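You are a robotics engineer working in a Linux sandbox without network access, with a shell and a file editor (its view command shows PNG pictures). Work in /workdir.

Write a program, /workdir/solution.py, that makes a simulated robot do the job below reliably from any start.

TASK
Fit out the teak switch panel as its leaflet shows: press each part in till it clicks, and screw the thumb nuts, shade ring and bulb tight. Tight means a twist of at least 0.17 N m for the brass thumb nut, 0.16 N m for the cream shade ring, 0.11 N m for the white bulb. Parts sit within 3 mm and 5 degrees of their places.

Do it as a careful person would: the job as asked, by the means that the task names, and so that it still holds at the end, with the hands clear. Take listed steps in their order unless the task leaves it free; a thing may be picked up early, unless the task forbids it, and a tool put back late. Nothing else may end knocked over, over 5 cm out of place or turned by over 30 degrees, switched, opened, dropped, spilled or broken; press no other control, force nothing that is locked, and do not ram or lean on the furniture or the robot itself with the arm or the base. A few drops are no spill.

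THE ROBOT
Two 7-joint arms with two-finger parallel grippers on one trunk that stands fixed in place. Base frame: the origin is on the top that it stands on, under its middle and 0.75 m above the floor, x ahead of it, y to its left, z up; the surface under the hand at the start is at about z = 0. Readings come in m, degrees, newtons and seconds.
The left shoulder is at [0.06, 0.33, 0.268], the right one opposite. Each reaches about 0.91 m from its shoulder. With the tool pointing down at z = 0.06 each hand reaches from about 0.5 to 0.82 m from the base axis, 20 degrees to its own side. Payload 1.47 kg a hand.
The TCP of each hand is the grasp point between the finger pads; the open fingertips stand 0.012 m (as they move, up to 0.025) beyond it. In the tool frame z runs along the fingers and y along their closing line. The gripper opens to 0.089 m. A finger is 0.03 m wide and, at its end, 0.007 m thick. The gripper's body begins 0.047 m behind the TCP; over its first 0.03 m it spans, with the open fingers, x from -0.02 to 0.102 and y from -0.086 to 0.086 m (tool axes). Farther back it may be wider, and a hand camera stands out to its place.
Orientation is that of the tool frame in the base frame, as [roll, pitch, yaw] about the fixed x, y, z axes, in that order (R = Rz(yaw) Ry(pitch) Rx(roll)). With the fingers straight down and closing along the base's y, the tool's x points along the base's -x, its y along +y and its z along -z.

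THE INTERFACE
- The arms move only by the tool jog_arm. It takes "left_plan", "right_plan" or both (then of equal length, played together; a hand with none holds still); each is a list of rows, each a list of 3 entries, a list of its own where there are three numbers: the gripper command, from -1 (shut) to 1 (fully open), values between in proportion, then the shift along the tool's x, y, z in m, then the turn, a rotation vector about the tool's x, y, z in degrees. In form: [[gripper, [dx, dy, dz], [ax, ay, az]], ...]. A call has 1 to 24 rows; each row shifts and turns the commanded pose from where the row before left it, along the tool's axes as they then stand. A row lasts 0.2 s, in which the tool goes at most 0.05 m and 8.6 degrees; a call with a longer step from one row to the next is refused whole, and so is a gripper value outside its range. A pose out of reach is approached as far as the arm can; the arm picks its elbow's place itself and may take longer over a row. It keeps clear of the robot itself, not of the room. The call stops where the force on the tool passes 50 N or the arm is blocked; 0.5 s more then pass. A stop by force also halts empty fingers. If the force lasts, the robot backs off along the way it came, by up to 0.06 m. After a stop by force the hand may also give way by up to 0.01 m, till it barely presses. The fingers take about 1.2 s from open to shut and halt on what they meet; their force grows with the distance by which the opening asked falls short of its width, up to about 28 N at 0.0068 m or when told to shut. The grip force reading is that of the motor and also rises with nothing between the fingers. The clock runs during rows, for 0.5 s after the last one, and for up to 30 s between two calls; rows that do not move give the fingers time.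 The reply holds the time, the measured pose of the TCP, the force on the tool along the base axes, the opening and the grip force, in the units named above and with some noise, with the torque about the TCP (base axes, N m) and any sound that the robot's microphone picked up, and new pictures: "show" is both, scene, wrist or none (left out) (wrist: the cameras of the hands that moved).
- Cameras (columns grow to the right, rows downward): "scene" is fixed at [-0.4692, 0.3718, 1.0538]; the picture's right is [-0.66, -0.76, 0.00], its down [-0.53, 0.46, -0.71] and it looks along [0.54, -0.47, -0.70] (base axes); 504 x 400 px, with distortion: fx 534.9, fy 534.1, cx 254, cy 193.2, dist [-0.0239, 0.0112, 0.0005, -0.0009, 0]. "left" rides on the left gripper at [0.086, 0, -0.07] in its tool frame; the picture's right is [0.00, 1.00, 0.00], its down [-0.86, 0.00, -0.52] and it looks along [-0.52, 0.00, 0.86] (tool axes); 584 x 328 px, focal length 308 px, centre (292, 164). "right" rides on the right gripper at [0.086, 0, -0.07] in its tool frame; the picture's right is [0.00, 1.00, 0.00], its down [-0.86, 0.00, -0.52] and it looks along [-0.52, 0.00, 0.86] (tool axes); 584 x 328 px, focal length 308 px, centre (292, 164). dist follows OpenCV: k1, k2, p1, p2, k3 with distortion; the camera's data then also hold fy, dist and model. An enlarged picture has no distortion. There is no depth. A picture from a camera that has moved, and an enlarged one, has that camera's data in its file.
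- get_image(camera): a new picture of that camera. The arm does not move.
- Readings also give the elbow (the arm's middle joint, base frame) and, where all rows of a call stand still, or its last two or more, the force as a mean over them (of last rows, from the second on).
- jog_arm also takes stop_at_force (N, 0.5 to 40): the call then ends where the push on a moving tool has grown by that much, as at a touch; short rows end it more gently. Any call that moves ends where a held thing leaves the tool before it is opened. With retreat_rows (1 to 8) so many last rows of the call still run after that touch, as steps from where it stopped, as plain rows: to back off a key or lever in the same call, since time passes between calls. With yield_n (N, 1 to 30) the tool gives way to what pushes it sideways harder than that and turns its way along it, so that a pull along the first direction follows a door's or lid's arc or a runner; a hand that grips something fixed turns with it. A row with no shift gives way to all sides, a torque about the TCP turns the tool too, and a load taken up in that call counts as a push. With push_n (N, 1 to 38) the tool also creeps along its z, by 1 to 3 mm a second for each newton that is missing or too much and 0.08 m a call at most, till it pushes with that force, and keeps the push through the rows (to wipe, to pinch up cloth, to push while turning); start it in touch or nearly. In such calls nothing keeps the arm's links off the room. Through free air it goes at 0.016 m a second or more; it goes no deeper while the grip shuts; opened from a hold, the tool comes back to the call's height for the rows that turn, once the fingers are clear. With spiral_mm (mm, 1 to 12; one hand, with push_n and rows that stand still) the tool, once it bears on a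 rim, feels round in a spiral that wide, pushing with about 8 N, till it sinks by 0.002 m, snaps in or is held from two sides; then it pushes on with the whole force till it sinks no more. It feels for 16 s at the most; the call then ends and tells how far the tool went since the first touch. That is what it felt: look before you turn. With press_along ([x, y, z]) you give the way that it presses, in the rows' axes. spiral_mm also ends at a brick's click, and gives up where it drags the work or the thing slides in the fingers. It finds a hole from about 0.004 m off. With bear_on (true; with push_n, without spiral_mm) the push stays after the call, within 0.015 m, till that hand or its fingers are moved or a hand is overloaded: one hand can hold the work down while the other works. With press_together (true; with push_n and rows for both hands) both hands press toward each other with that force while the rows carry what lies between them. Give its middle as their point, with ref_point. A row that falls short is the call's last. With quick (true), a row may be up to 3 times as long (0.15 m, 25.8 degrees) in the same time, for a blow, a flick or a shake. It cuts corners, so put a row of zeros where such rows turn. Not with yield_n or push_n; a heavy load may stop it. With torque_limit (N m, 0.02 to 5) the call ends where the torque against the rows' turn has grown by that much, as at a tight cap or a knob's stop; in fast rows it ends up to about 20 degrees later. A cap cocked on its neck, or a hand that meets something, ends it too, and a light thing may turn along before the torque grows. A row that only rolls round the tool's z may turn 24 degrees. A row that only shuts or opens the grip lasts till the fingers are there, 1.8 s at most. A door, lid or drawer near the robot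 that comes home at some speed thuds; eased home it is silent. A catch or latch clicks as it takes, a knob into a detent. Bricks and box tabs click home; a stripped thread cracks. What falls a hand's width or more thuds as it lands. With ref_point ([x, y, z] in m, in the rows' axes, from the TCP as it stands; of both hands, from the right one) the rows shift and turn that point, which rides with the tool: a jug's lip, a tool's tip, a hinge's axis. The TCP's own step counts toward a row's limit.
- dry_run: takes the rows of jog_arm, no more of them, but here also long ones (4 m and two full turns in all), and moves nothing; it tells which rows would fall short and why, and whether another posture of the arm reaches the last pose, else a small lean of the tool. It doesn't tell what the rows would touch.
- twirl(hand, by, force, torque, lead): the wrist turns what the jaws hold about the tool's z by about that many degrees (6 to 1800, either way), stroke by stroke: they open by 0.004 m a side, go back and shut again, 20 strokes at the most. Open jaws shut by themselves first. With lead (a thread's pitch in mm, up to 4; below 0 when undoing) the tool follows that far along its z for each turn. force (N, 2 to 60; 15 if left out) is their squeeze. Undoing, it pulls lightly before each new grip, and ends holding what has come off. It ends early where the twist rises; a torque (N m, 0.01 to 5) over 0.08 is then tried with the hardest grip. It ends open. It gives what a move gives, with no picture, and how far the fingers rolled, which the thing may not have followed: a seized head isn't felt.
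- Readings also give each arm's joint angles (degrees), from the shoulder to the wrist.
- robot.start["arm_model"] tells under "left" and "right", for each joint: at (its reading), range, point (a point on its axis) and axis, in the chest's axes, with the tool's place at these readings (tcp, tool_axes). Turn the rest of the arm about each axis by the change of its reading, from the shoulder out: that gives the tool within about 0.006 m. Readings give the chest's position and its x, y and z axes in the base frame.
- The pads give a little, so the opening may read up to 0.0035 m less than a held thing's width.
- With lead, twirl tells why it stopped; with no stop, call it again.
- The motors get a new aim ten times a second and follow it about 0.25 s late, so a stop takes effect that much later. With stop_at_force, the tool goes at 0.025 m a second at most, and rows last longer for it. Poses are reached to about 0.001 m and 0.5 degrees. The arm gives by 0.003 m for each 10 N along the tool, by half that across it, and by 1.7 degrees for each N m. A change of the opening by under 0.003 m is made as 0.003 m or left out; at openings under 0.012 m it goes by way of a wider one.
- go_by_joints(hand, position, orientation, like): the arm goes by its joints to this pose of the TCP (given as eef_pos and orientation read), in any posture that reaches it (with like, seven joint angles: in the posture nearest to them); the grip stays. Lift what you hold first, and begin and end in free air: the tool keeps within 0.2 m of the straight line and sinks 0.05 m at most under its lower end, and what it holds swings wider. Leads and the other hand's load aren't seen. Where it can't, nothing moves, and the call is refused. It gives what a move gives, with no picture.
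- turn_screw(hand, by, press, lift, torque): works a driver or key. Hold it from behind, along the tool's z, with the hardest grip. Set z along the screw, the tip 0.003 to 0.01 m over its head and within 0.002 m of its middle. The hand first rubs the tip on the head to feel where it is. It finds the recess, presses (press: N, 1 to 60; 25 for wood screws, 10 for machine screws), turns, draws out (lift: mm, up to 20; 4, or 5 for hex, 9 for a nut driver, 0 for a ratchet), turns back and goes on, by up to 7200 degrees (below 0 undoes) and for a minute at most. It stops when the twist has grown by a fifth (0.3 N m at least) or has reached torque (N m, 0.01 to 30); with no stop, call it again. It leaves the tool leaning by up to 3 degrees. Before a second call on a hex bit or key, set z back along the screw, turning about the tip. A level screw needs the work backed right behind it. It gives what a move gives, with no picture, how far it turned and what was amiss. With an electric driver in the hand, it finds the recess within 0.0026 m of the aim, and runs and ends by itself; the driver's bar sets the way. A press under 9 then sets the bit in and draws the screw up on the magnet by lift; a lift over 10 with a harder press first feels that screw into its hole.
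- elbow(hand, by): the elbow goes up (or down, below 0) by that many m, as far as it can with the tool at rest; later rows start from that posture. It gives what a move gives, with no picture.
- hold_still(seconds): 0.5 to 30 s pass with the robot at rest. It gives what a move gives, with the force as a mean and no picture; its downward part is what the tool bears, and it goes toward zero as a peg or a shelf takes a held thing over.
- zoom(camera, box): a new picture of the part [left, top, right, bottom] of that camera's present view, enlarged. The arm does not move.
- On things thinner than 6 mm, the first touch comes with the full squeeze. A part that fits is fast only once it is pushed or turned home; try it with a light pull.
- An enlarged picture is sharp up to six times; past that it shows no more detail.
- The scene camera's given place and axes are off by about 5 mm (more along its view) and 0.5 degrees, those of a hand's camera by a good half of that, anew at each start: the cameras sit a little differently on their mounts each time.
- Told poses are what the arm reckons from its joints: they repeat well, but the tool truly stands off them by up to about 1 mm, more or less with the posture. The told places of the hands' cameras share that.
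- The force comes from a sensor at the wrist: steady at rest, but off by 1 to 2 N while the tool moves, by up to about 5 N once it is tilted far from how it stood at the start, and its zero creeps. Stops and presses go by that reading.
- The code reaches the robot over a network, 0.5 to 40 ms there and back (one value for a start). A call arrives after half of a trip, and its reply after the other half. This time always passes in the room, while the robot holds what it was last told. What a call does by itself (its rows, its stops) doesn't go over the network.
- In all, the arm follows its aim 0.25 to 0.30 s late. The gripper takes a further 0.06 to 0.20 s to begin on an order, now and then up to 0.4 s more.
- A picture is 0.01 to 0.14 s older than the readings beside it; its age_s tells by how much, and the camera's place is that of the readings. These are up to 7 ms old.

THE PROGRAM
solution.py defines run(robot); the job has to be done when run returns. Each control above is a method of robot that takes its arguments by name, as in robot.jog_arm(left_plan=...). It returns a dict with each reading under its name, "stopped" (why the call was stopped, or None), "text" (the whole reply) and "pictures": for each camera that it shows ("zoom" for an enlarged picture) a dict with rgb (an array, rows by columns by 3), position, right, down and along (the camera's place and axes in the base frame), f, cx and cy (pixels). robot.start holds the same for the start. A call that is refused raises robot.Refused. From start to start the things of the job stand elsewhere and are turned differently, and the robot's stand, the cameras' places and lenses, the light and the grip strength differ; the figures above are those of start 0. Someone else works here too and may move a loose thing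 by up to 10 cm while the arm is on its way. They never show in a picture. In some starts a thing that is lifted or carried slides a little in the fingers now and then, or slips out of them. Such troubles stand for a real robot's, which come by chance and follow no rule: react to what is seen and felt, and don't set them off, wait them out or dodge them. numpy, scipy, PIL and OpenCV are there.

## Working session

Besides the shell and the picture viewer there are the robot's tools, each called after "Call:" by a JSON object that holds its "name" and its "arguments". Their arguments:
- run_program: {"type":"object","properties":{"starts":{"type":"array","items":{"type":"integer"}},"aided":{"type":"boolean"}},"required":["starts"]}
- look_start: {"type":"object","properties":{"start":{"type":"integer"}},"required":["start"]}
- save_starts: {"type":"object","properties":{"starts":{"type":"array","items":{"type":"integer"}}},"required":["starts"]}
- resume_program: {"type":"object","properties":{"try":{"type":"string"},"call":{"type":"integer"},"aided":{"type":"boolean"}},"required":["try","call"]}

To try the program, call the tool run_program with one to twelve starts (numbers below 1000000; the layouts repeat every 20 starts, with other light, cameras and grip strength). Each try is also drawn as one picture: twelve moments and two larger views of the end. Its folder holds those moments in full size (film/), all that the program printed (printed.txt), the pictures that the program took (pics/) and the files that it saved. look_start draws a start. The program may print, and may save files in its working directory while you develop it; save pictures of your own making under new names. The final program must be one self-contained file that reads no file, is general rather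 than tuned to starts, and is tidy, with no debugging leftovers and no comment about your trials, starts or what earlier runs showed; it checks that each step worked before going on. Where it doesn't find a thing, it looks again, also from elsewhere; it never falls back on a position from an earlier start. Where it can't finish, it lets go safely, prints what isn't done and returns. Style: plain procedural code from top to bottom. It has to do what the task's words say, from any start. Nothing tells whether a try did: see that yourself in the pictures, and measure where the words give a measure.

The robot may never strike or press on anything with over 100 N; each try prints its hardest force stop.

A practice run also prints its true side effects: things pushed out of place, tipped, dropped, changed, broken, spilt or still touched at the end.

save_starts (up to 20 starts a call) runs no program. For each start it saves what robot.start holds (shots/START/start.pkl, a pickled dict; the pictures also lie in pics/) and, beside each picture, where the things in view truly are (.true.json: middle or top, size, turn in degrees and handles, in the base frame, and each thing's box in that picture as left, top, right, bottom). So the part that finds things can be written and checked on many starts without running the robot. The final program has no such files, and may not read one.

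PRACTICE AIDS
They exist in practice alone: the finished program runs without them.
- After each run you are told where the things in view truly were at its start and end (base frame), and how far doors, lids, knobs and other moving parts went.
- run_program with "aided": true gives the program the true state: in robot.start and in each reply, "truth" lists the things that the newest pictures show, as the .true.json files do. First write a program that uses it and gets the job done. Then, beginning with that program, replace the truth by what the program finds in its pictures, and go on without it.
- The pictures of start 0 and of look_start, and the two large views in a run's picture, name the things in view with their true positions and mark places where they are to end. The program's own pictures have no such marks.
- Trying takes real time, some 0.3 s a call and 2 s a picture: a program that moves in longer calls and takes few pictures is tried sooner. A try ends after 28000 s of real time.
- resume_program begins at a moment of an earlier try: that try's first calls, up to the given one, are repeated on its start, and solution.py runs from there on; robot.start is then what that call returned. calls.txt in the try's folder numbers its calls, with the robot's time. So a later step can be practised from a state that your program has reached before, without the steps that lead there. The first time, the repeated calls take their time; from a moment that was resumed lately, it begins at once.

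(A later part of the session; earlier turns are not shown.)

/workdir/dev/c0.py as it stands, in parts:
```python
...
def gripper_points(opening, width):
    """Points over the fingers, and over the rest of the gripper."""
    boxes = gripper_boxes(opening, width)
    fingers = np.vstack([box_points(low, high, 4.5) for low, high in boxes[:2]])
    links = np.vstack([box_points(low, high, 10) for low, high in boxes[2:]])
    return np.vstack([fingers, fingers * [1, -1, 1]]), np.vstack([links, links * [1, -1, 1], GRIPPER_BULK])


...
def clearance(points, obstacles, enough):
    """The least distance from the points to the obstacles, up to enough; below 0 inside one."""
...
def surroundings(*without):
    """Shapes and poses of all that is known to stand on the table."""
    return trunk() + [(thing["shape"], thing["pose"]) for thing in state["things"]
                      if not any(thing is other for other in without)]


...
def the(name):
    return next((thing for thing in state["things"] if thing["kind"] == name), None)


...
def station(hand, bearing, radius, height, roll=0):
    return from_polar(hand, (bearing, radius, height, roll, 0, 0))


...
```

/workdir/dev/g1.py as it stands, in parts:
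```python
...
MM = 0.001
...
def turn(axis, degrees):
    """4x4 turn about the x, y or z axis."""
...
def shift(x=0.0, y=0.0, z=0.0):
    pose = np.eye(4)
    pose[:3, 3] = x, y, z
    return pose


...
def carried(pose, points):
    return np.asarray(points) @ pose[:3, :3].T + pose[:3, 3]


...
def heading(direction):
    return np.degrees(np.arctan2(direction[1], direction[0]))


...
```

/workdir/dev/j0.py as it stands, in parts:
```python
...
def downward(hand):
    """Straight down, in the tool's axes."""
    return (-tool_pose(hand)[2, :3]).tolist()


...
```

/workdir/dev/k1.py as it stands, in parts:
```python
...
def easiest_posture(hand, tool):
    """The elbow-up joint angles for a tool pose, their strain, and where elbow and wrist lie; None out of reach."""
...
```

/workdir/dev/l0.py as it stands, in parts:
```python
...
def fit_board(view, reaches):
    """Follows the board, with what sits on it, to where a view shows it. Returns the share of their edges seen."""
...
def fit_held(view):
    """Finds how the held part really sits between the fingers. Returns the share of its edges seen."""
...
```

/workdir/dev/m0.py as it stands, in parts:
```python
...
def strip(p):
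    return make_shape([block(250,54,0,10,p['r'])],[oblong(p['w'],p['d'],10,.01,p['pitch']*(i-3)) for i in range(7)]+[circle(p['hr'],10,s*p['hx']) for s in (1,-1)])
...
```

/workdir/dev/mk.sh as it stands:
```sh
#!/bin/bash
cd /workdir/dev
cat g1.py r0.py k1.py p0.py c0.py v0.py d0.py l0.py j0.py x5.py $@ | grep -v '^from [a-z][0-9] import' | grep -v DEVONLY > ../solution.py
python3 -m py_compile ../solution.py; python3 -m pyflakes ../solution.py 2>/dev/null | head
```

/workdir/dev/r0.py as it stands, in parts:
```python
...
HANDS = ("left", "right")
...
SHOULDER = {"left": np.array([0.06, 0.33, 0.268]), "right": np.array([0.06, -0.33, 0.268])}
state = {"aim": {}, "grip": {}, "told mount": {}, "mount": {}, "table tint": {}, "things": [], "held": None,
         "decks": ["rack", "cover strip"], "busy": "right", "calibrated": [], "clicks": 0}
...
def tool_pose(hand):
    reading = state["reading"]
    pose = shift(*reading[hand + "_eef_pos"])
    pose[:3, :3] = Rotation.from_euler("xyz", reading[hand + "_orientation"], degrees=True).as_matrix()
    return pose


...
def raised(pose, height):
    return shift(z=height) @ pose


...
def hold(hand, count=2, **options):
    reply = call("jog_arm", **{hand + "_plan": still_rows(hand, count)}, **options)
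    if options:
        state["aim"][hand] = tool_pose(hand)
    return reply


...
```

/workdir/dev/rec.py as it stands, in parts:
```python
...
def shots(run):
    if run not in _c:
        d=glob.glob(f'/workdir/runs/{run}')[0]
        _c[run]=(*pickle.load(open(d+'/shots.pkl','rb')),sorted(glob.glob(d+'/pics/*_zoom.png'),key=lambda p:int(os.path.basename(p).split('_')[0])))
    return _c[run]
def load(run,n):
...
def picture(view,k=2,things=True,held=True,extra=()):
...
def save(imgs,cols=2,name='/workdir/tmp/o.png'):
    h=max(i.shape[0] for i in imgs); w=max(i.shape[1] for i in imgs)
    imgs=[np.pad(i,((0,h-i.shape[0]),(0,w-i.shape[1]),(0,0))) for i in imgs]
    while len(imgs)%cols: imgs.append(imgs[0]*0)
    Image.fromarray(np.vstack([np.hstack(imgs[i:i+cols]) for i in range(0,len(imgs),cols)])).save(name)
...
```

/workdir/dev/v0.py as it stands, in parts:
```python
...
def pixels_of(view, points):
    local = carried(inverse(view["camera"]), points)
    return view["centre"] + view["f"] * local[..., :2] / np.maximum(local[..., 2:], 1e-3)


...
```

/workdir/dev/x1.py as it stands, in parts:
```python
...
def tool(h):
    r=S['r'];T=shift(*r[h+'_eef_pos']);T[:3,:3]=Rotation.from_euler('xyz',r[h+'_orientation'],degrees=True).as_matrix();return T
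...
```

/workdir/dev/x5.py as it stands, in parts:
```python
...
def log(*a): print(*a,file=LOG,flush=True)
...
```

```bash
cd /workdir/dev; cat > a.py <<'E'
from rec import *
out=[]
for run,ns in (('022_start7',(41,42,43)),('022_start9',(40,41,42))):
    for n in ns:
        v=load(run,n); k=v['rgb'].shape[1]/584
        if state['held']: fit_held(v)
        fit_board(v,(8,6,5,4,3,2,1.5,1))
        S=shots(run)[0][n]
        c=carried(the('board')['pose'],np.array([-30 if '7' in run else 28,-45,40])*MM)
        tr=[t for t in S['truth'] if 'brown sw' in t['name']] if isinstance(S['truth'],list) else S['truth']
        if n==41: print(str(S['truth'])[:700])
        img=picture(v,3/k,things=n%3==0 and 0)
        u,w=(pixels_of(v,c)*3/k).astype(int); u=np.clip(u,250,img.shape[1]-250); w=np.clip(w,220,img.shape[0]-220)
        out.append(img[w-220:w+220,u-250:u+250])
save(out,3)
E
OMP_NUM_THREADS=1 python3 a.py
```

```text
[{'name': 'teak board', 'centre': [0.281, -0.246, 0.034], 'size': [0.33, 0.16, 0.068], 'yaw': -91.0, 'tilt': 0, 'foot_top_z': [0.0, 0.068]}, {'name': 'cream cover strip', 'centre': [0.439, -0.241, 0.005], 'size': [0.25, 0.054, 0.01], 'yaw': -88.0, 'tilt': 0, 'foot_top_z': [0.0, 0.01]}, {'name': 'red indicator module', 'centre': [0.238, -0.129, 0.037], 'size': [0.024, 0.046, 0.044], 'yaw': 89.0, 'tilt': 0, 'foot_top_z': [0.016, 0.059]}, {'name': 'white switch module', 'centre': [0.341, 0.167, 0.022], 'size': [0.024, 0.046, 0.044], 'yaw': 38.0, 'tilt': 0, 'foot_top_z': [0.0, 0.044]}, {'name': 'white switch module', 'centre': [0.238, -0.158, 0.037], 'size': [0.024, 0.046, 0.044], 'yaw': -91.0, 
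[{'name': 'teak board', 'centre': [0.291, -0.545, 0.034], 'size': [0.33, 0.16, 0.068], 'yaw': -87.0, 'tilt': 0, 'foot_top_z': [0.0, 0.068]}, {'name': 'cream cover strip', 'centre': [0.432, -0.483, 0.005], 'size': [0.25, 0.054, 0.01], 'yaw': -89.0, 'tilt': 0, 'foot_top_z': [0.0, 0.01]}, {'name': 'red indicator module', 'centre': [0.012, -0.249, 0.022], 'size': [0.024, 0.046, 0.044], 'yaw': 170.0, 'tilt': 0, 'foot_top_z': [0.0, 0.044]}, {'name': 'white switch module', 'centre': [0.089, -0.107, 0.022], 'size': [0.024, 0.046, 0.044], 'yaw': 17.0, 'tilt': 0, 'foot_top_z': [0.0, 0.044]}, {'name': 'white switch module', 'centre': [0.243, -0.489, 0.037], 'size': [0.024, 0.046, 0.044], 'yaw': -86.0, 
```

View /workdir/tmp/o.png

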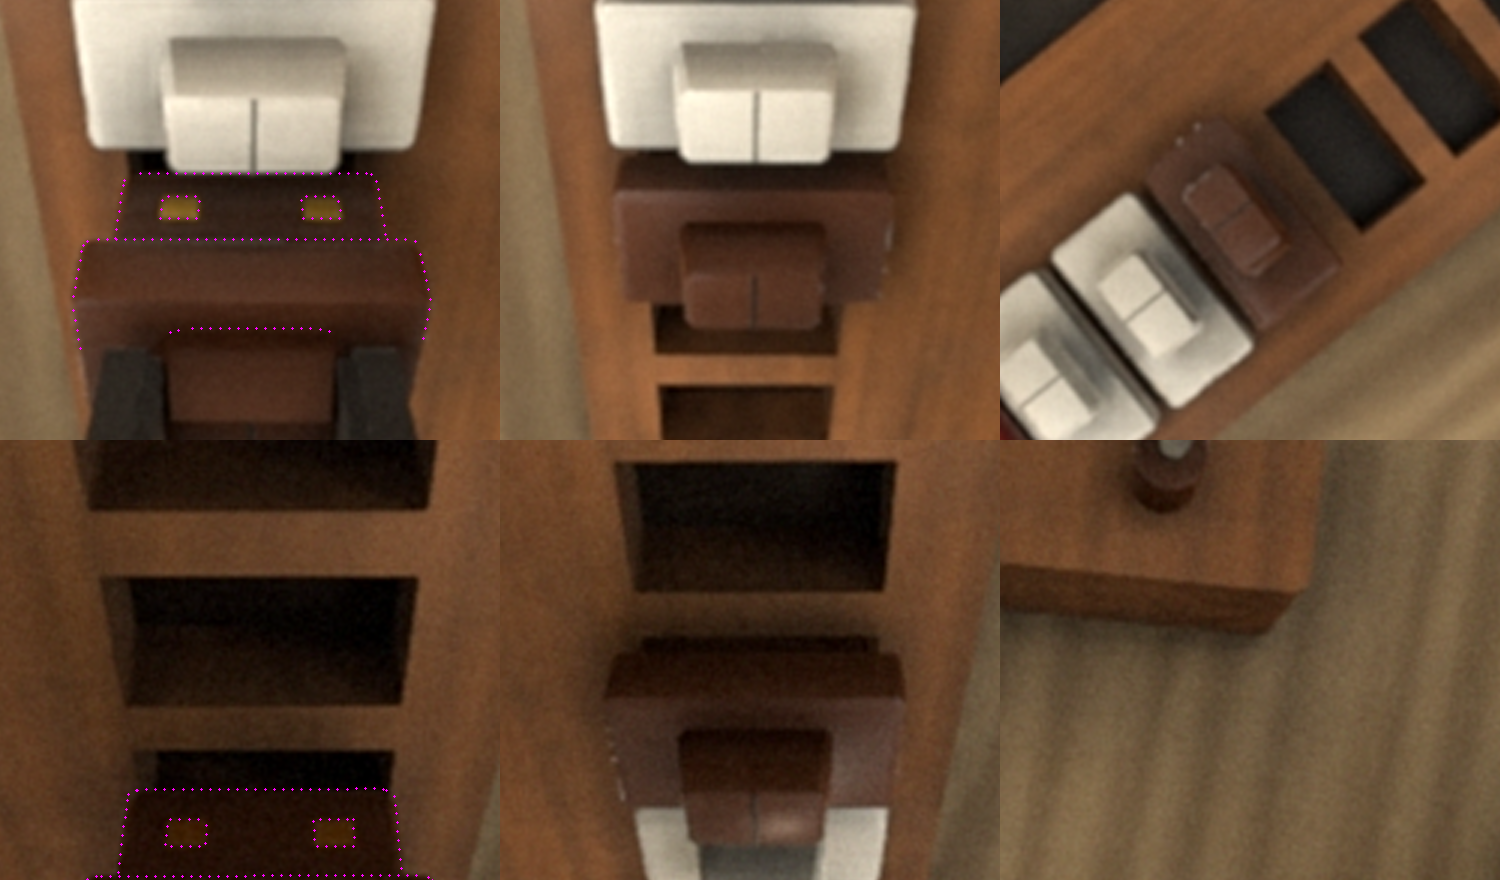

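```bash
cd /workdir/dev; cat > a.py <<'E'
from rec import *
for run,ns in (('022_start7',range(41,75)),('022_start9',range(40,66))):
    last=None
    for n in ns:
        S=shots(run)[0]
        if n>=len(S): break
        tr=[(t['centre'],t['tilt'],t['foot_top_z']) for t in S[n]['truth'] if 'brown sw' in t['name']]
        if tr!=last and tr: print(n,round(S[n]['clock']),tr)
        last=tr or last
E
OMP_NUM_THREADS=1 python3 a.py | cut -c1-170 | head -40; cd ..; grep -n "heard" runs/022_start7/log.txt | cut -c1-20,130-260 | head -12
```

```text
41 374 [([0.126, 0.143, 0.022], 0, [0.0, 0.044]), ([0.237, -0.215, 0.063], 1, [0.041, 0.085])]
42 386 [([0.126, 0.143, 0.022], 0, [0.0, 0.044]), ([0.237, -0.215, 0.042], 1, [0.019, 0.064])]
43 411 [([0.126, 0.143, 0.022], 0, [0.0, 0.044]), ([0.238, -0.215, 0.041], 7, [0.017, 0.066])]
49 467 [([0.282, -0.002, 0.055], 2, [0.032, 0.077]), ([0.238, -0.215, 0.041], 6, [0.017, 0.066])]
50 476 [([0.282, -0.002, 0.022], 0, [0.0, 0.044]), ([0.238, -0.215, 0.041], 6, [0.017, 0.066])]
52 491 [([0.237, -0.215, 0.086], 2, [0.063, 0.108]), ([0.238, -0.215, 0.041], 6, [0.017, 0.066])]
53 500 [([0.279, -0.002, 0.068], 1, [0.046, 0.09]), ([0.237, -0.216, 0.037], 0, [0.015, 0.059])]
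54 510 [([0.279, -0.002, 0.022], 0, [0.0, 0.044]), ([0.237, -0.216, 0.037], 0, [0.015, 0.059])]
56 527 [([0.236, -0.218, 0.085], 0, [0.063, 0.106]), ([0.237, -0.216, 0.037], 0, [0.015, 0.059])]
57 537 [([0.28, -0.005, 0.066], 1, [0.044, 0.088]), ([0.237, -0.216, 0.037], 0, [0.015, 0.059])]
58 554 [([0.281, -0.006, 0.022], 0, [0.0, 0.044]), ([0.237, -0.216, 0.037], 0, [0.015, 0.059])]
60 574 [([0.237, -0.215, 0.084], 0, [0.063, 0.106]), ([0.237, -0.216, 0.037], 0, [0.015, 0.059])]
61 583 [([0.28, -0.003, 0.066], 1, [0.044, 0.088]), ([0.237, -0.216, 0.037], 0, [0.015, 0.059])]
62 593 [([0.278, -0.001, 0.022], 0, [0.0, 0.044]), ([0.237, -0.216, 0.037], 0, [0.015, 0.059])]
64 623 [([0.237, -0.216, 0.084], 0, [0.062, 0.106]), ([0.237, -0.216, 0.037], 0, [0.015, 0.059])]
65 633 [([0.279, 0.0, 0.059], 5, [0.036, 0.082]), ([0.237, -0.216, 0.037], 0, [0.015, 0.059])]
66 647 [([0.279, -0.003, 0.022], 0, [0.0, 0.044]), ([0.237, -0.216, 0.037], 0, [0.015, 0.059])]
68 672 [([0.282, -0.002, 0.051], 3, [0.029, 0.074]), ([0.237, -0.216, 0.037], 0, [0.015, 0.059])]
69 682 [([0.282, -0.002, 0.022], 0, [0.0, 0.044]), ([0.237, -0.216, 0.037], 0, [0.015, 0.059])]
71 697 [([0.236, -0.218, 0.081], 0, [0.059, 0.102]), ([0.237, -0.216, 0.037], 0, [0.015, 0.059])]
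72 707 [([0.281, -0.002, 0.06], 5, [0.038, 0.083]), ([0.237, -0.216, 0.037], 0, [0.015, 0.059])]
73 716 [([0.281, -0.002, 0.022], 0, [0.0, 0.044]), ([0.237, -0.216, 0.037], 0, [0.015, 0.059])]
40 373 [([0.245, -0.52, 0.062], 2, [0.04, 0.085]), ([0.183, -0.235, 0.022], 0, [0.0, 0.044])]
41 386 [([0.245, -0.519, 0.043], 3, [0.021, 0.066]), ([0.183, -0.235, 0.022], 0, [0.0, 0.044])]
42 409 [([0.245, -0.519, 0.042], 3, [0.02, 0.065]), ([0.183, -0.235, 0.022], 0, [0.0, 0.044])]
50 485 [([0.245, -0.519, 0.042], 2, [0.02, 0.065]), ([0.244, -0.52, 0.086], 0, [0.064, 0.108])]
51 497 [([0.245, -0.518, 0.037], 0, [0.015, 0.059]), ([0.259, -0.121, 0.067], 0, [0.045, 0.089])]
52 510 [([0.245, -0.518, 0.037], 0, [0.015, 0.059]), ([0.261, -0.122, 0.022], 0, [0.0, 0.044])]
54 530 [([0.245, -0.518, 0.037], 0, [0.015, 0.059]), ([0.245, -0.518, 0.083], 0, [0.061, 0.105])]
55 542 [([0.245, -0.518, 0.037], 0, [0.015, 0.059]), ([0.261, -0.12, 0.065], 2, [0.043, 0.087])]
56 552 [([0.245, -0.518, 0.037], 0, [0.015, 0.059]), ([0.262, -0.118, 0.022], 0, [0.0, 0.044])]
58 572 [([0.245, -0.518, 0.037], 0, [0.015, 0.059]), ([0.247, -0.518, 0.085], 0, [0.063, 0.106])]
59 584 [([0.245, -0.518, 0.037], 0, [0.015, 0.059]), ([0.26, -0.119, 0.064], 4, [0.041, 0.087])]
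60 592 [([0.245, -0.518, 0.037], 0, [0.015, 0.059]), ([0.265, -0.117, 0.022], 0, [0.0, 0.044])]
62 612 [([0.245, -0.518, 0.037], 0, [0.015, 0.059]), ([0.245, -0.519, 0.084], 0, [0.062, 0.105])]
63 624 [([0.245, -0.518, 0.037], 0, [0.015, 0.059]), ([0.26, -0.119, 0.063], 2, [0.041, 0.086])]
64 634 [([0.245, -0.518, 0.037], 0, [0.015, 0.059]), ([0.263, -0.116, 0.022], 0, [0.0, 0.044])]
224:  t164 jog l 238push_n': 22}  ['heard: snap']
268:  t200 jog l 237'push_n': 22}  ['heard: snap']
385:  t344 jog r 237'push_n': 22}  ['heard: snap']
549:  t492 jog r 239 ['heard: snap']
791:  t742 jog l 237push_n': 22}  ['heard: snap']
837:  t781 jog l 237'push_n': 22}  ['heard: snap']
877:  t814 jog l 236ush_n': 22}  ['heard: snap']
```

```bash
cd /workdir/dev; cat > pst.py <<'E'
import re,sys,glob,numpy as np
rows=[]
for f in sorted(glob.glob(f'/workdir/runs/{sys.argv[1]}_*/log.txt')):
    cur=[];name=None
    for l in open(f):
        if l.startswith('PLAN'): name=l[5:].split(' left')[0].split(' right')[0]; sl=re.search(r' s\d+/(\d+)',l)[1]; w=re.search(r' w(\d+)',l)[1]; cur=[]
        m=re.match(r'  t\d+ \w+ (\w) (\S+) (\S+) (\S+) \|.* F (\S+) (\S+) (\S+) T',l)
        if m and 'push_n' in l:
            p=np.array(m.groups()[1:],float); r=p[:2]-[60,330 if m[1]=='l' else -330]; R=np.linalg.norm(r); r/=R
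            cur.append(f"{p[5]:.0f}({p[3:5]@r:.0f},{p[3]*-r[1]+p[4]*r[0]:.0f})"+('*' if 'snap' in l else '')+('S' if 'spiral' in l else ''))
        elif m and 'snap' in l: cur.append('*')
        if l.startswith(('PRESSED','SCREWED')): print(f.split('start')[1].split('/')[0],name[:7],'w'+w,'s'+sl,f'r{R:.0f}',' '.join(cur),l.split('[')[1].strip()); cur=[]
E
python3 pst.py 022 | awk '!/modul|mo w|m w/ || NR%2==0' | cut -c1-120
```

```text
1 red mod w46 s32 r284 13(-4,0) 23(-8,1)* 0.657 -0.51   0.27 ] 1
1 white m w46 s12 r304 9(-4,0) 22(-7,-1) 31(-11,-1)* 0.777 -0.849  0.139] 1
1 brown m w46 s12 r355 11(-5,-0) 22(-8,-1)* 0.631 -0.589  0.949] 1
1 brown m w46 s12 r407 12(-7,1) 22(-9,1)* 0.602 -0.611  0.645] 1
1 thumb n w24 s0 r262 4(-2,0) -1.304  0.329  0.232] True
1 thumb n w24 s0 r458 3(-2,0) -1.327  0.167  2.093] True
1 fuse ca w16 s0 r326 11(-6,-3) 21(-9,-2)* 0.95  -0.275  0.41 ] 1
1 fuse ca w16 s12 r353 11(-5,0) 21(-10,-1)* 0.424 -0.597  0.689] 1
1 white s w46 s12 r422 12(-2,1) 21(-7,2)* -0.11   1.323  0.335] 1
1 brown s w46 s12 r371 11(-3,0) 20(-10,0)* -0.288  0.319  0.075] 1
1 shade r w54 s0 r308 0(0,0) 1(0,-0)S -0.233 -0.483 -1.243] True
1 regulat w46 s22 r235 12(-3,0) 21(-8,-0)* 0.483 0.309 0.148] 1
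1 bulb w46 s0 r306 6(-2,0) -0.405 -0.3    0.258] True
1 knob w27 s0 r233 14(-7,3) 1(2,-0)*S -1.343 -0.507 -0.266] 1
1 charger w36 s45 r435 10(-4,-1) 12(-5,-1)* -0.049  0.284 -0.695] 1
1 night l w26 s0 r371 11(-4,-1) 22(-10,-1)* 0.023  0.357 -0.335] 1
10 red mod w46 s12 r507 11(-7,2) 22(-13,2)* 0.379  0.113 -0.813] 1
10 white m w46 s12 r563 12(-5,1) 22(-10,1) 32(-14,1)* 0.684 -2.972 -2.751] 1
10 white m w13 s22 r203 11(-4,-0) 22(-7,1)* 0.745 0.207 0.191] 1
10 bell mo w46 s12 r190 12(-6,-2) 22(-9,-7)* 1.044 -0.556 -0.741] 1
10 thumb n w24 s0 r282 7(-4,-0) 0.69  -1.396 -0.908] True
10 thumb n w24 s0 r191 5(-3,-4) 33.004  4.718 21.88 ] False
2 red mod w46 s12 r493 11(-6,2) 21(-12,1)* 0.405  0.15  -0.631] 1
2 white m w46 s12 r522 11(-5,1) 22(-9,1) 31(-14,1)* 0.484 -2.308 -2.116] 1
2 brown m w46 s12 r203 12(-3,-1) 24(-8,-3)* 0.437  0.127 -0.409] 1
2 brown m w46 s12 r179 12(-6,-1) 23(-10,-4)* 0.851  0.093 -0.668] 1
3 white m w46 s12 r184 12(-6,2) 21(-9,-0) 30(-13,1)* 0.405 -1.426  0.059] 1
3 white m w46 s22 r210 11(-4,-3) 21(-7,-1)* 0.908 -0.4    0.144] 1
3 bell mo w46 s12 r246 12(-5,-1) 21(-8,3) 31(-12,1)* 0.834 -0.768 -0.496] 1
4 white m w46 s0 r335 13(-6,-0) 22(-10,0)* -0.015 -0.604  0.624] 1
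4 white m w46 s12 r386 12(-3,1) 20(-6,1) 32(-11,-1)* 0.343 -1.93  -2.655] 1
4 bell mo w46 s0 r439 11(-6,0) 23(-12,0)* 0.548  0.521 -0.736] 1
5 red mod w46 s22 r199 10(-5,3) 13(-5,1)* 0.332 0.417 0.42 ] 1
5 white m w46 s12 r184 11(-5,1) 19(-9,-0)* 0.248 0.837 0.695] 1
5 brown m w46 s22 r172 11(-5,-2) 22(-10,-2)* 0.565  1.036 -1.187] 1
5 brown m w46 s22 r179 13(-4,3) 23(-7,5)* 0.802 -0.3   -0.144] 1
5 thumb n w24 s0 r567 6(-6,-0) -0.155  0.364  1.178] True
5 thumb n w24 s0 r204 8(-6,-0) 1.001  0.964 -2.368] True
5 fuse ca w16 s0 r283 10(-6,-0) 20(-10,-1)* 1.231 0.699 0.825] 1
5 fuse ca w16 s0 r269 11(-7,-0) 21(-11,-0) 30(-14,2)* 1.037 0.512 0.124] 1
5 white s w46 s0 r260 12(-6,-0) 22(-10,1)* -0.003  0.387  0.977] 1
5 brown s w46 s12 r263 12(-5,1) 22(-9,2)* 0.22  -0.391 -0.396] 1
5 shade r w54 s0 r289 1(-3,0) 0(-1,-1)S -4.756  3.123 -0.345] True
5 regulat w46 s12 r231 12(-2,1) 19(-7,2)* 0.573 -0.011  0.101] 1
5 bulb w46 s0 r288 6(-3,-0) -0.655  0.902  0.767] True
5 knob w27 s12 r229 13(-6,1) 22(-10,2)* 0.758 -0.1   -0.406] 1
5 charger w36 s40 r285 10(1,-0) 2(0,-0)S 22(-4,-0)* -2.424  0.681 -1.229] 1
5 night l w26 s0 r264 12(-7,-1) 21(-10,-1)* 0.563 -0.483 -0.218] 1
6 red mod w46 s0 r478 12(-7,-0) 23(-13,0)* 0.744  0.041 -0.879] 1
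6 white m w46 s0 r534 12(-7,-0) 22(-12,1)* 0.293 -0.048  0.237] 1
6 white m w46 s12 r177 13(-4,-0) 19(-7,0)* 0.628 0.999 0.899] 1
6 bell mo w46 s22 r159 11(-3,-3) 23(-8,-7)* 0.769 -0.181 -0.307] 1
6 thumb n w24 s0 r274 4(-1,0) 0.031 -0.944 -0.614] True
7 red mod w46 s12 r491 13(-7,1) 23(-13,1)* 0.568  0.656 -1.145] 1
7 white m w46 s0 r228 13(-6,4) 21(-9,4)* 0.315 0.709 0.901] 1
7 white m w46 s12 r603 11(-9,1) 22(-15,2)* 0.249 -1.046 -0.07 ] 1
7 bell mo w46 s12 r661 10(-9,2) 21(-14,2)* 0.348 -0.677 -1.436] 1
8 red mod w46 s12 r359 11(-6,0) 22(-10,0)* 0.787  0.59  -1.513] 1
8 white m w46 s12 r385 12(-2,-2) 22(-6,-2) 28(-8,-3)* 0.726 -1.721 -1.561] 1
9 white m w46 s12 r223 14(-4,1) 21(-7,3)* 0.791 -0.745  0.415] 1
9 brown m w23 s22 r268 10(-4,-0) 22(-7,0) 27(-8,-2) 1.067 -2.29  -0.547] 0
9 brown m w46 s12 r312 11(-4,2) 21(-8,2)* 0.459 -0.522 -0.064] 1
```

```bash
cd /workdir; grep -n "" runs/022_start7/calls.txt | awk -F: '$1>1' | grep -E " 37[2-9]\.| 38[01]\." | cut -c1-150; head -3 runs/022_start7/calls.txt; grep -A8 "SHOT 41" runs/022_start7/log.txt | cut -c1-200
```

```text
276:276 372.8 s jog_arm
277:277 373.6 s jog_arm
278:278 373.6 s zoom
279:279 376.1 s jog_arm
280:280 377.8 s jog_arm
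281:281 379.6 s jog_arm
282:282 381.4 s jog_arm
1 0.1 s dry_run
2 3.4 s jog_arm
3 3.4 s dry_run
SHOT 41
HELD brown module [ 0.25 -0.03  0.1 ] [-0.  1.  0.] 0.66 1
BOARD [-0.15  0.17 -0.07] 0.73
LINE [0.114 0.623 0.189] 1.21
  t376 jog r 236.9 -216.9 86.3 | -180.0 11.9 89.6 F -0.3 0.6 -2.9 T -0.03 -0.05 0.02 g 0.0228 27.8 q 57 -36 -19 171 -25 54 -31 {'stop_at_force': 7.0} STOP 
  t378 jog r 237.1 -216.3 80.8 | -179.8 12.1 89.7 F -4.7 -2.6 11.2 T -0.14 0.16 0.04 g 0.0228 27.9 q 57 -34 -20 171 -25 52 -31 {'push_n': 12}  
LOW [0.286 0.077 3.411]
  t380 jog r 237.3 -215.4 79.6 | -179.8 12.0 89.7 F -8.1 -4.8 20.7 T -0.10 0.22 0.04 g 0.0228 27.8 q 57 -34 -20 171 -25 52 -31 {'push_n': 22}  
  t381 jog r 237.3 -214.2 76.2 | -179.6 11.8 89.7 F -11.3 -5.4 31.8 T -0.08 0.36 0.02 g 0.0232 28.2 q 57 -32 -20 171 -25 51 -31 {'push_n': 32}  
```

```bash
cd /workdir/dev; cat > x6.py <<'E'
def run(robot):
    state.update(robot=robot, reading=robot.start)
    for hand in HANDS:
        state["aim"][hand], state["grip"][hand] = tool_pose(hand), -1.0
    hand="right"
    def show(tag):
        r=state["reading"]; print(tag,r["right_eef_pos"],r["right_orientation"],r["right_wrist_force"],r["right_wrist_torque"],[l[:200] for l in r["text"].split("\n") if not l.startswith(('left_','right_','chest','clock','stops so'))])
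    show("start")
    for f in (8,12,12,17,22,22):
        try:
            hold(hand,6,push_n=f,press_along=downward(hand),yield_n=1); show(f)
        except robot.Refused as e:
            print("refused",e); break
E
./mk.sh x6.py
```

```text
(no output)
```

Call:
{"name": "resume_program", "arguments": {"try": "runs/022_start7", "call": 279}}

```text
start 7: the program ran to its end; ended at 387 s after 6 calls; force stops 0; side effects: sb gang6 is still touched; picture: runs/023_start7/film.png
truly, at the start (base frame, m): teak board middle [0.281, -0.246, 0.034], turned -91.0 degrees; cream cover strip middle [0.439, -0.241, 0.005], turned -88.0 degrees; red indicator module middle [0.248, 0.205, 0.022], turned 151.0 degrees; white switch module middle [0.341, 0.167, 0.022], turned 38.0 degrees; white switch module middle [0.291, 0.021, 0.022], turned -4.0 degrees; brown switch module middle [0.126, 0.143, 0.022], turned 99.0 degrees; white switch module middle [0.074, -0.062, 0.022], turned 116.0 degrees; brown switch module middle [0.101, 0.037, 0.022], turned -87.0 degrees; black bell push module middle [0.289, 0.098, 0.022], turned 162.0 degrees; brass thumb nut middle [0.19, 0.004, 0.009], turned -45.0 degrees; brass thumb nut middle [0.371, 0.017, 0.009], turned 66.0 degrees; porcelain fuse carrier middle [0.522, 0.056, 0.022], turned -21.0 degrees; porcelain fuse carrier middle [0.547, 0.14, 0.022], turned 137.0 degrees; white socket module middle [0.345, -0.526, 0.015], turned 63.0 degrees; brown socket module middle [0.359, -0.667, 0.015], turned 119.0 degrees; black charger middle [0.423, -0.415, 0.011], turned 119.0 degrees
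truly, at the end (base frame, m): teak board middle [0.281, -0.246, 0.034], turned -91.0 degrees; cream cover strip middle [0.439, -0.241, 0.005], turned -88.0 degrees; red indicator module middle [0.238, -0.129, 0.037], turned 89.0 degrees; white switch module middle [0.341, 0.167, 0.022], turned 38.0 degrees; white switch module middle [0.238, -0.158, 0.037], turned -91.0 degrees; brown switch module middle [0.126, 0.143, 0.022], turned 99.0 degrees; white switch module middle [0.237, -0.187, 0.037], turned -91.0 degrees; brown switch module middle [0.237, -0.216, 0.037], turned -91.0 degrees; black bell push module middle [0.289, 0.098, 0.022], turned 162.0 degrees; brass thumb nut middle [0.19, 0.004, 0.009], turned -45.0 degrees; brass thumb nut middle [0.371, 0.017, 0.009], turned 66.0 degrees; porcelain fuse carrier middle [0.522, 0.056, 0.022], turned -21.0 degrees; porcelain fuse carrier middle [0.547, 0.14, 0.022], turned 137.0 degrees; white socket module middle [0.345, -0.526, 0.015], turned 63.0 degrees; brown socket module middle [0.359, -0.667, 0.015], turned 119.0 degrees; black charger middle [0.423, -0.415, 0.011], turned 119.0 degrees
start [0.2368, -0.2172, 0.0861] [180.0, 11.9, 89.6] [-0.3, 0.6, -2.9] [-0.03, -0.05, 0.02] ["right joints allow a turn about the tool's z of: [250.0, -180.0]", "stopped in row 9 (right hand): the force on the tool changed by as much as was asked; the commanded pose now lies on the row's line, as far along as the tool got"]
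8 [0.2368, -0.2168, 0.0819] [179.9, 12.0, 89.6] [-1.2, -1.2, 7.1] [-0.07, 0.01, 0.03] ["right joints allow a turn about the tool's z of: [240.0, -170.0]"]
12 [0.2368, -0.217, 0.0804] [179.9, 11.9, 89.6] [0.0, -0.3, 10.9] [-0.06, -0.07, 0.03] ["right joints allow a turn about the tool's z of: [240.0, -170.0]"]
12 [0.2368, -0.2169, 0.0799] [180.0, 11.8, 89.6] [-0.4, 0.3, 11.0] [-0.04, -0.05, 0.02] ["right joints allow a turn about the tool's z of: [240.0, -170.0]"]
17 [0.2369, -0.2171, 0.0762] [-179.9, 11.7, 89.6] [-1.8, -1.7, 17.2] [0.02, 0.04, 0.04] ["right joints allow a turn about the tool's z of: [240.0, -170.0]", 'heard: snap']
22 [0.2368, -0.2174, 0.076] [179.9, 11.4, 89.6] [-1.9, -0.6, 24.0] [0.06, 0.05, 0.02] ["right joints allow a turn about the tool's z of: [240.0, -170.0]"]
22 [0.2367, -0.2175, 0.076] [179.7, 11.3, 89.5] [2.0, 1.8, 19.1] [0.07, -0.01, 0.01] ["right joints allow a turn about the tool's z of: [240.0, -170.0]"]
```

```bash
cd /workdir; awk '/===== \(.thumb nut., \(83/,0' runs/022_start10/log.txt | grep -v "SPOT" | cut -c1-420 | sed -n '17,36p'; echo; awk '/===== \(.shade/,/SCREWED/' runs/022_start5/log.txt | tail -9 | cut -c1-420;  awk '/===== \(.thumb nut., \(-143/,/SCREWED/' runs/022_start1/log.txt | tail -6 | cut -c1-420
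```

```text
  t693 jog r 247.6 -341.5 131.8 | -180.0 0.1 91.3 F -0.6 0.6 -1.2 T -0.09 -0.09 -0.01 g 0.022 21.9 q 18 -65 -25 175 -24 69 -75   
  t694 jog r 247.9 -341.4 132.0 | -180.0 0.2 91.3 F -0.4 0.7 -1.4 T -0.10 -0.06 -0.01 g 0.022 21.8 q 18 -65 -25 175 -24 69 -75   
SHOT 67
HELD thumb nut [-0.32  0.16  1.  ] [ 0.  -0.6  0. ] 0.84 1
BOARD [ 0.59 -0.6   0.04] 0.78
LINE [  1.614  -0.888 -21.832] 0.83
  t695 jog r 248.9 -342.0 110.4 | -179.9 -0.7 91.6 F -0.1 0.1 -1.1 T -0.01 -0.02 0.00 g 0.022 22.5 q 17 -62 -28 178 -27 63 -76   
  t696 jog r 248.9 -341.9 110.5 | -180.0 -0.8 91.6 F 0.0 0.2 -1.1 T -0.04 -0.01 0.00 g 0.022 22.1 q 17 -62 -28 178 -27 63 -76   
SHOT 68
HELD thumb nut [-0.76  0.03  0.74] [-0.  -0.5  0. ] 0.82 1
BOARD [ 0.15  0.06 -0.02] 0.78
LINE [0.696 0.182 0.42 ] 0.32
  t698 jog r 250.3 -342.0 101.1 | -179.9 -0.7 91.6 F -0.1 0.1 -0.4 T -0.08 0.02 0.00 g 0.022 21.8 q 16 -59 -29 179 -28 60 -76 {'stop_at_force': 4.0} STOP 
  t700 jog r 250.2 -343.0 100.0 | -179.8 -0.9 91.5 F -3.4 -3.7 4.7 T -0.23 0.17 0.00 g 0.022 21.9 q 16 -59 -29 179 -28 60 -77 {'push_n': 6}  
LOW [ 0.604 -1.282  8.08 ]
  t762 twi r 250.3 -340.2 91.6 | 179.9 0.9 -149.3 F 0.5 0.5 -0.4 T -0.08 0.07 0.00 g 0.0345 0.0 q -21 -58 26 180 27 57 128 {'by': 1800, 'force': 15, 'torque': 0.24, 'lead': 1.0}  ['fingers rolled: 1140.0', 'strokes: 7']
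  t823 twi r 282.6 -337.0 113.8 | 179.7 0.8 -155.7 F 0.3 0.4 0.0 T -0.07 0.05 0.00 g 0.0 18.4 q -35 -54 39 172 37 60 126 {'by': 1800, 'force': 15, 'torque': 0.24, 'lead': 1.0} STOP ['fingers rolled: 547.0', 'strokes: 6', 'stopped: the grip shut on nothing']
  t825 twi r 282.6 -337.0 113.8 | 179.7 0.8 -155.7 F 0.4 0.5 0.0 T -0.07 0.05 0.00 g 0.0 17.8 q -35 -54 39 172 37 60 126 {'by': 1800, 'force': 15, 'torque': 0.24, 'lead': 1.0} STOP ['fingers rolled: 0.0', 'strokes: 0', 'stopped: the jaws are shut, and hold nothing']
SCREWED [33.004  4.718 21.88 ] False
  t826 jog r 282.6 -337.0 113.7 | 179.7 0.8 -155.7 F 0.5 0.6 0.0 T -0.10 0.07 0.00 g 0.032 0.0 q -35 -54 39 172 37 60 126   

BOARD [-0.06  0.19  0.02] 0.74
LINE [-0.144  0.177  0.745] 0.78
  t1095 jog r 320.3 -464.1 90.8 | -179.9 -0.9 -29.8 F -0.7 -0.1 0.1 T 0.03 -0.11 0.03 g 0.0532 27.1 q -50 -23 25 163 16 38 -9 {'stop_at_force': 4.0} STOP 
  t1096 jog r 320.8 -464.0 82.6 | -179.9 -0.7 -29.8 F -2.5 1.7 1.0 T 0.08 -0.04 0.04 g 0.0532 27.7 q -50 -21 26 164 16 36 -9 {'push_n': 6}  
LOW [-0.156  0.323 10.855]
  t1103 jog r 317.2 -462.2 74.3 | -179.8 -1.5 -30.6 F -1.0 -0.1 0.5 T 0.07 -0.07 0.03 g 0.0529 26.5 q -49 -21 26 165 16 33 -8 {'push_n': 6, 'spiral_mm': 3} STOP ['the right tool went since the first touch: [-0.0035, 0.0014, 0.0]', 'stopped in row 10 (right hand): it sank and bears again, or is held from two sides; the commanded pose is now the measured one']
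SPIRAL [-3.756  2.123  2.555]
  t1153 twi r 316.2 -461.2 71.4 | -178.9 1.4 -160.2 F -0.3 -0.3 0.4 T 0.02 -0.06 0.04 g 0.0665 0.0 q -61 -23 39 165 26 34 114 {'by': 1800, 'force': 15, 'torque': 0.23, 'lead': 2.0} STOP ['fingers rolled: 690.0', 'strokes: 6', 'stopped: the twist at the wrist rose to the torque asked for']
SCREWED [-4.756  3.123 -0.345] True
  t498 jog l 222.1 123.9 96.3 | 179.9 2.5 -91.8 F -0.7 1.5 3.7 T 0.03 0.06 0.01 g 0.022 27.8 q 40 -28 14 166 7 44 -45 {'push_n': 6}  
LOW [0.196 0.029 5.732]
  t562 twi l 221.3 124.3 93.9 | 178.6 -2.2 107.7 F -0.1 0.3 0.5 T -0.04 0.00 0.00 g 0.0345 0.0 q 89 -34 -40 166 -32 48 -176 {'by': 1800, 'force': 15, 'torque': 0.24, 'lead': 1.0}  ['fingers rolled: 1060.0', 'strokes: 7']
  t622 twi l 221.2 123.6 91.4 | 178.4 -1.8 107.2 F -0.1 0.3 0.5 T -0.03 0.00 0.01 g 0.0345 0.1 q 88 -34 -40 166 -32 47 -176 {'by': 1800, 'force': 15, 'torque': 0.24, 'lead': 1.0}  ['fingers rolled: 900.0', 'strokes: 6']
  t656 twi l 220.6 124.2 90.8 | -179.8 2.8 -117.2 F -0.2 0.3 0.5 T -0.04 -0.01 0.00 g 0.0345 0.1 q 60 -28 -8 168 -9 41 -57 {'by': 1800, 'force': 15, 'torque': 0.24, 'lead': 1.0} STOP ['fingers rolled: 205.0', 'strokes: 4', 'stopped: the twist at the wrist rose to the torque asked for']
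SCREWED [-1.304  0.329  0.232] True
```

```bash
cd /workdir/dev; cat > a.py <<'E'
from rec import *
import json
v=load('022_start6',76); fit_held(v); fit_board(v,(8,6,5,4,3,2,1.5,1))
h=state['held']; B=the('board')['pose']
for a in range(0,360,30):
    goal=B@shift(.083,-.045,.056)@turn('z',a); tool=goal@h['hold']
    pts=gripper_points(h['width']+.008,h['width']); p=easiest_posture('right',raised(tool,.0015))
    f,b=carried(raised(tool,.0015),pts[0]),carried(tool,pts[1])
    print(round(heading(tool[:3,0])),round(tool[2,3],4),p and (p['joints'].round(),round(p['strain'],1)),round(clearance(f,surroundings(),.01),4),round(clearance(b,surroundings(),.05),4))
for s in range(20):
    t=[x for f in glob.glob(f'../shots/{s}/pics/*.true.json') for x in json.load(open(f)) if isinstance(x,dict) and x.get('name')=='teak board']
    if not t: print(s,'?'); continue
    B=shift(*t[0]['centre'][:2])@turn('z',t[0]['yaw'])
    print(s,B[:2,3],[int(min(np.linalg.norm(carried(B,np.array([x,y,0])*MM)[:2]-SHOULDER[k][:2]) for k in HANDS)*1000) for x,y in((-143,-45),(83,-45),(134,-45),(112,38))],end=' | ' if s%2==0 else '\n')
E
OMP_NUM_THREADS=1 python3 a.py
```

```text
-27 0.0907 None 0.0078 0.0145
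3 0.0907 None 0.0081 0.0278
33 0.0907 None 0.0085 0.014
63 0.0907 (array([ -49., -111.,   63.,  180.,   64.,  111., -111.]), 3.6) 0.0088 0.0223
93 0.0907 (array([  44., -103.,  -62.,  181.,  -60.,  102.,  -48.]), 3.1) 0.01 0.0225
123 0.0907 (array([ 41., -95., -58., 181., -56.,  95., -81.]), 2.8) 0.0088 0.026
153 0.0907 (array([  41.,  -92.,  -57.,  180.,  -55.,   93., -111.]), 2.6) 0.0085 -0.0027
-177 0.0907 (array([-36., -87.,  53., 181.,  52.,  88., 141.]), 2.7) 0.0081 -0.0206
-147 0.0907 (array([-36., -90.,  55., 181.,  53.,  90., 111.]), 2.6) 0.0078 0.0002
-117 0.0907 (array([-39., -97.,  59., 180.,  58.,  97.,  78.]), 2.8) 0.0078 0.0248
-87 0.0907 (array([ -42., -106.,   63.,  180.,   62.,  104.,   45.]), 3.2) 0.01 0.0229
-57 0.0907 (array([  54., -114.,  -64.,  180.,  -66.,  115.,  111.]), 3.9) 0.0078 0.0224
0 ?
1 ?
2 ?
3 ?
4 ?
5 ?
6 ?
7 ?
8 ?
9 ?
10 ?
11 ?
12 ?
13 ?
14 ?
15 ?
16 ?
17 ?
18 ?
19 ?
```

```bash
cd /workdir/dev; head -c 300 ../shots/0/pics/000_scene.true.json; echo; cat > a.py <<'E'
from rec import *
import json
def walk(x):
    if isinstance(x,dict):
        if x.get('name')=='teak board': yield x
        for v in x.values(): yield from walk(v)
    elif isinstance(x,list):
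        for v in x: yield from walk(v)
for s in range(20):
    t=[x for f in glob.glob(f'../shots/{s}/pics/*.true.json') for x in walk(json.load(open(f)))]
    if not t: print(s,'?'); continue
    B=shift(*t[0]['centre'][:2])@turn('z',t[0]['yaw'])
    print(s,B[:2,3],[int(min(np.linalg.norm(carried(B,np.array([x,y,0])*MM)[:2]-SHOULDER[k][:2]) for k in HANDS)*1000) for x,y in((-143,-45),(83,-45),(134,-45),(112,38))],end=' | ' if s%2==0 else '\n')
for r in (0.156,0.17,0.19,0.21):
  for a in (0,30,60,90,120):
    p=easiest_posture('right',station('right',0,r,0.085,a)); print(r,a,p and (p['joints'].round(),round(p['strain'],1)))
E
OMP_NUM_THREADS=1 python3 a.py; grep -n "arm_model\|range" ../runs/022_start6/printed.txt | head -2; python3 - <<'E'
import pickle
s=pickle.load(open('/workdir/shots/6/start.pkl','rb'))
m=s['arm_model']['right']
print([(j['range']) for j in (m['joints'] if 'joints' in m else m)] if not isinstance(m,dict) or 'joints' in m else m)
E
```

```text
{"time_s": 0.0, "things": [{"name": "teak board", "centre": [0.275, -0.35, 0.034], "size": [0.33, 0.16, 0.068], "yaw": -90.0, "tilt": 0, "foot_top_z": [0.0, 0.068], "box": [214, 163, 325, 250]}, {"name": "cream cover strip", "centre": [0.428, -0.274, 0.005], "size": [0.25, 0.054, 0.01], "yaw": -98.0
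0 [ 0.275 -0.35 ] [209, 198, 229, 285] | 1 [ 0.263 -0.019] [261, 277, 235, 308]
2 [ 0.275 -0.25 ] [280, 170, 178, 255] | 3 [ 0.277 -0.449] [178, 262, 301, 342]
4 [ 0.269 -0.022] [267, 278, 237, 311] | 5 [ 0.275 -0.35 ] [209, 198, 229, 285]
6 [ 0.257 -0.239] [272, 156, 165, 241] | 7 [ 0.281 -0.246] [289, 174, 180, 258]
8 [ 0.285 -0.097] [336, 233, 203, 287] | 9 [ 0.291 -0.545] [193, 355, 400, 425]
10 [ 0.292 -0.258] [280, 190, 201, 276] | 11 [ 0.257 -0.354] [188, 189, 223, 274]
12 [ 0.282 -0.125] [358, 215, 192, 278] | 13 [ 0.292 -0.222] [306, 192, 196, 275]
14 [ 0.278 -0.15 ] [364, 199, 181, 266] | 15 [ 0.281 -0.299] [286, 290, 314, 234]
16 [ 0.277 -0.258] [273, 173, 185, 259] | 17 [ 0.296 -0.381] [209, 234, 268, 320]
18 [ 0.296 -0.252] [300, 185, 189, 268] | 19 [ 0.275 -0.35 ] [209, 198, 229, 285]
0.156 0 None
0.156 30 None
0.156 60 None
0.156 90 None
0.156 120 None
0.17 0 (array([ 39., -84., -57., 180., -57.,  84.,  39.]), 2.6)
0.17 30 (array([ 39., -84., -57., 180., -57.,  84.,   9.]), 2.6)
0.17 60 (array([ 39., -84., -57., 180., -57.,  84., -21.]), 2.6)
0.17 90 (array([ 39., -84., -57., 180., -57.,  84., -51.]), 2.6)
0.17 120 (array([ 39., -84., -57., 180., -57.,  84., -81.]), 2.6)
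0.19 0 (array([ 18., -55., -27., 181., -28.,  55.,  18.]), 1.4)
0.19 30 (array([ 18., -55., -27., 181., -28.,  55., -12.]), 1.4)
0.19 60 (array([ 18., -55., -27., 181., -28.,  55., -42.]), 1.4)
0.19 90 (array([ 18., -55., -27., 181., -28.,  55., -72.]), 1.4)
0.19 120 (array([  18.,  -55.,  -27.,  181.,  -28.,   55., -102.]), 1.4)
0.21 0 (array([ -0., -44.,   0., 178.,   0.,  46.,   0.]), 0.5)
0.21 30 (array([ -0., -44.,   0., 178.,  -0.,  46., -30.]), 0.5)
0.21 60 (array([ -0., -44.,   0., 178.,   0.,  46., -60.]), 0.5)
0.21 90 (array([ -0., -44.,   0., 178.,   0.,  46., -90.]), 0.6)
0.21 120 (array([   3.,  -44.,   -5.,  178.,   -5.,   46., -117.]), 0.6)
{'at': [106.01, -40.64, -79.85, 98.82, -39.91, 89.8, -150.52], 'range': [[-175.0, 175.0], [-116.0, 118.0], [-175.0, 175.0], [-3.0, 181.0], [-175.0, 175.0], [-95.0, 178.0], [-175.0, 175.0]], 'point': [[0.06, -0.33, 0.0], [0.06, -0.33, 0.0], [0.1126, -0.5134, 0.2224], [0.1604, -0.4924, 0.2284], [0.4832, -0.3674, 0.2869], [0.4832, -0.3674, 0.2869], [0.5495, -0.3301, 0.1899]], 'axis': [[0.0, 0.0, 1.0], [-0.9612, -0.2758, 0.0], [0.1796, -0.626, 0.7588], [-0.3754, 0.6694, 0.6411], [0.871, 0.4912, -0.0029], [-0.4912, 0.871, -0.0007], [0.0009, -0.0003, -1.0]], 'slides': [False, False, False, False, False, False, False], 'tcp': [0.5497, -0.3301, 0.0401], 'tool_axes': [[-1.0, 0.001, -0.0009], [0.001, 1.0, -0.0003], [0.0009, -0.0003, -1.0]]}
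```

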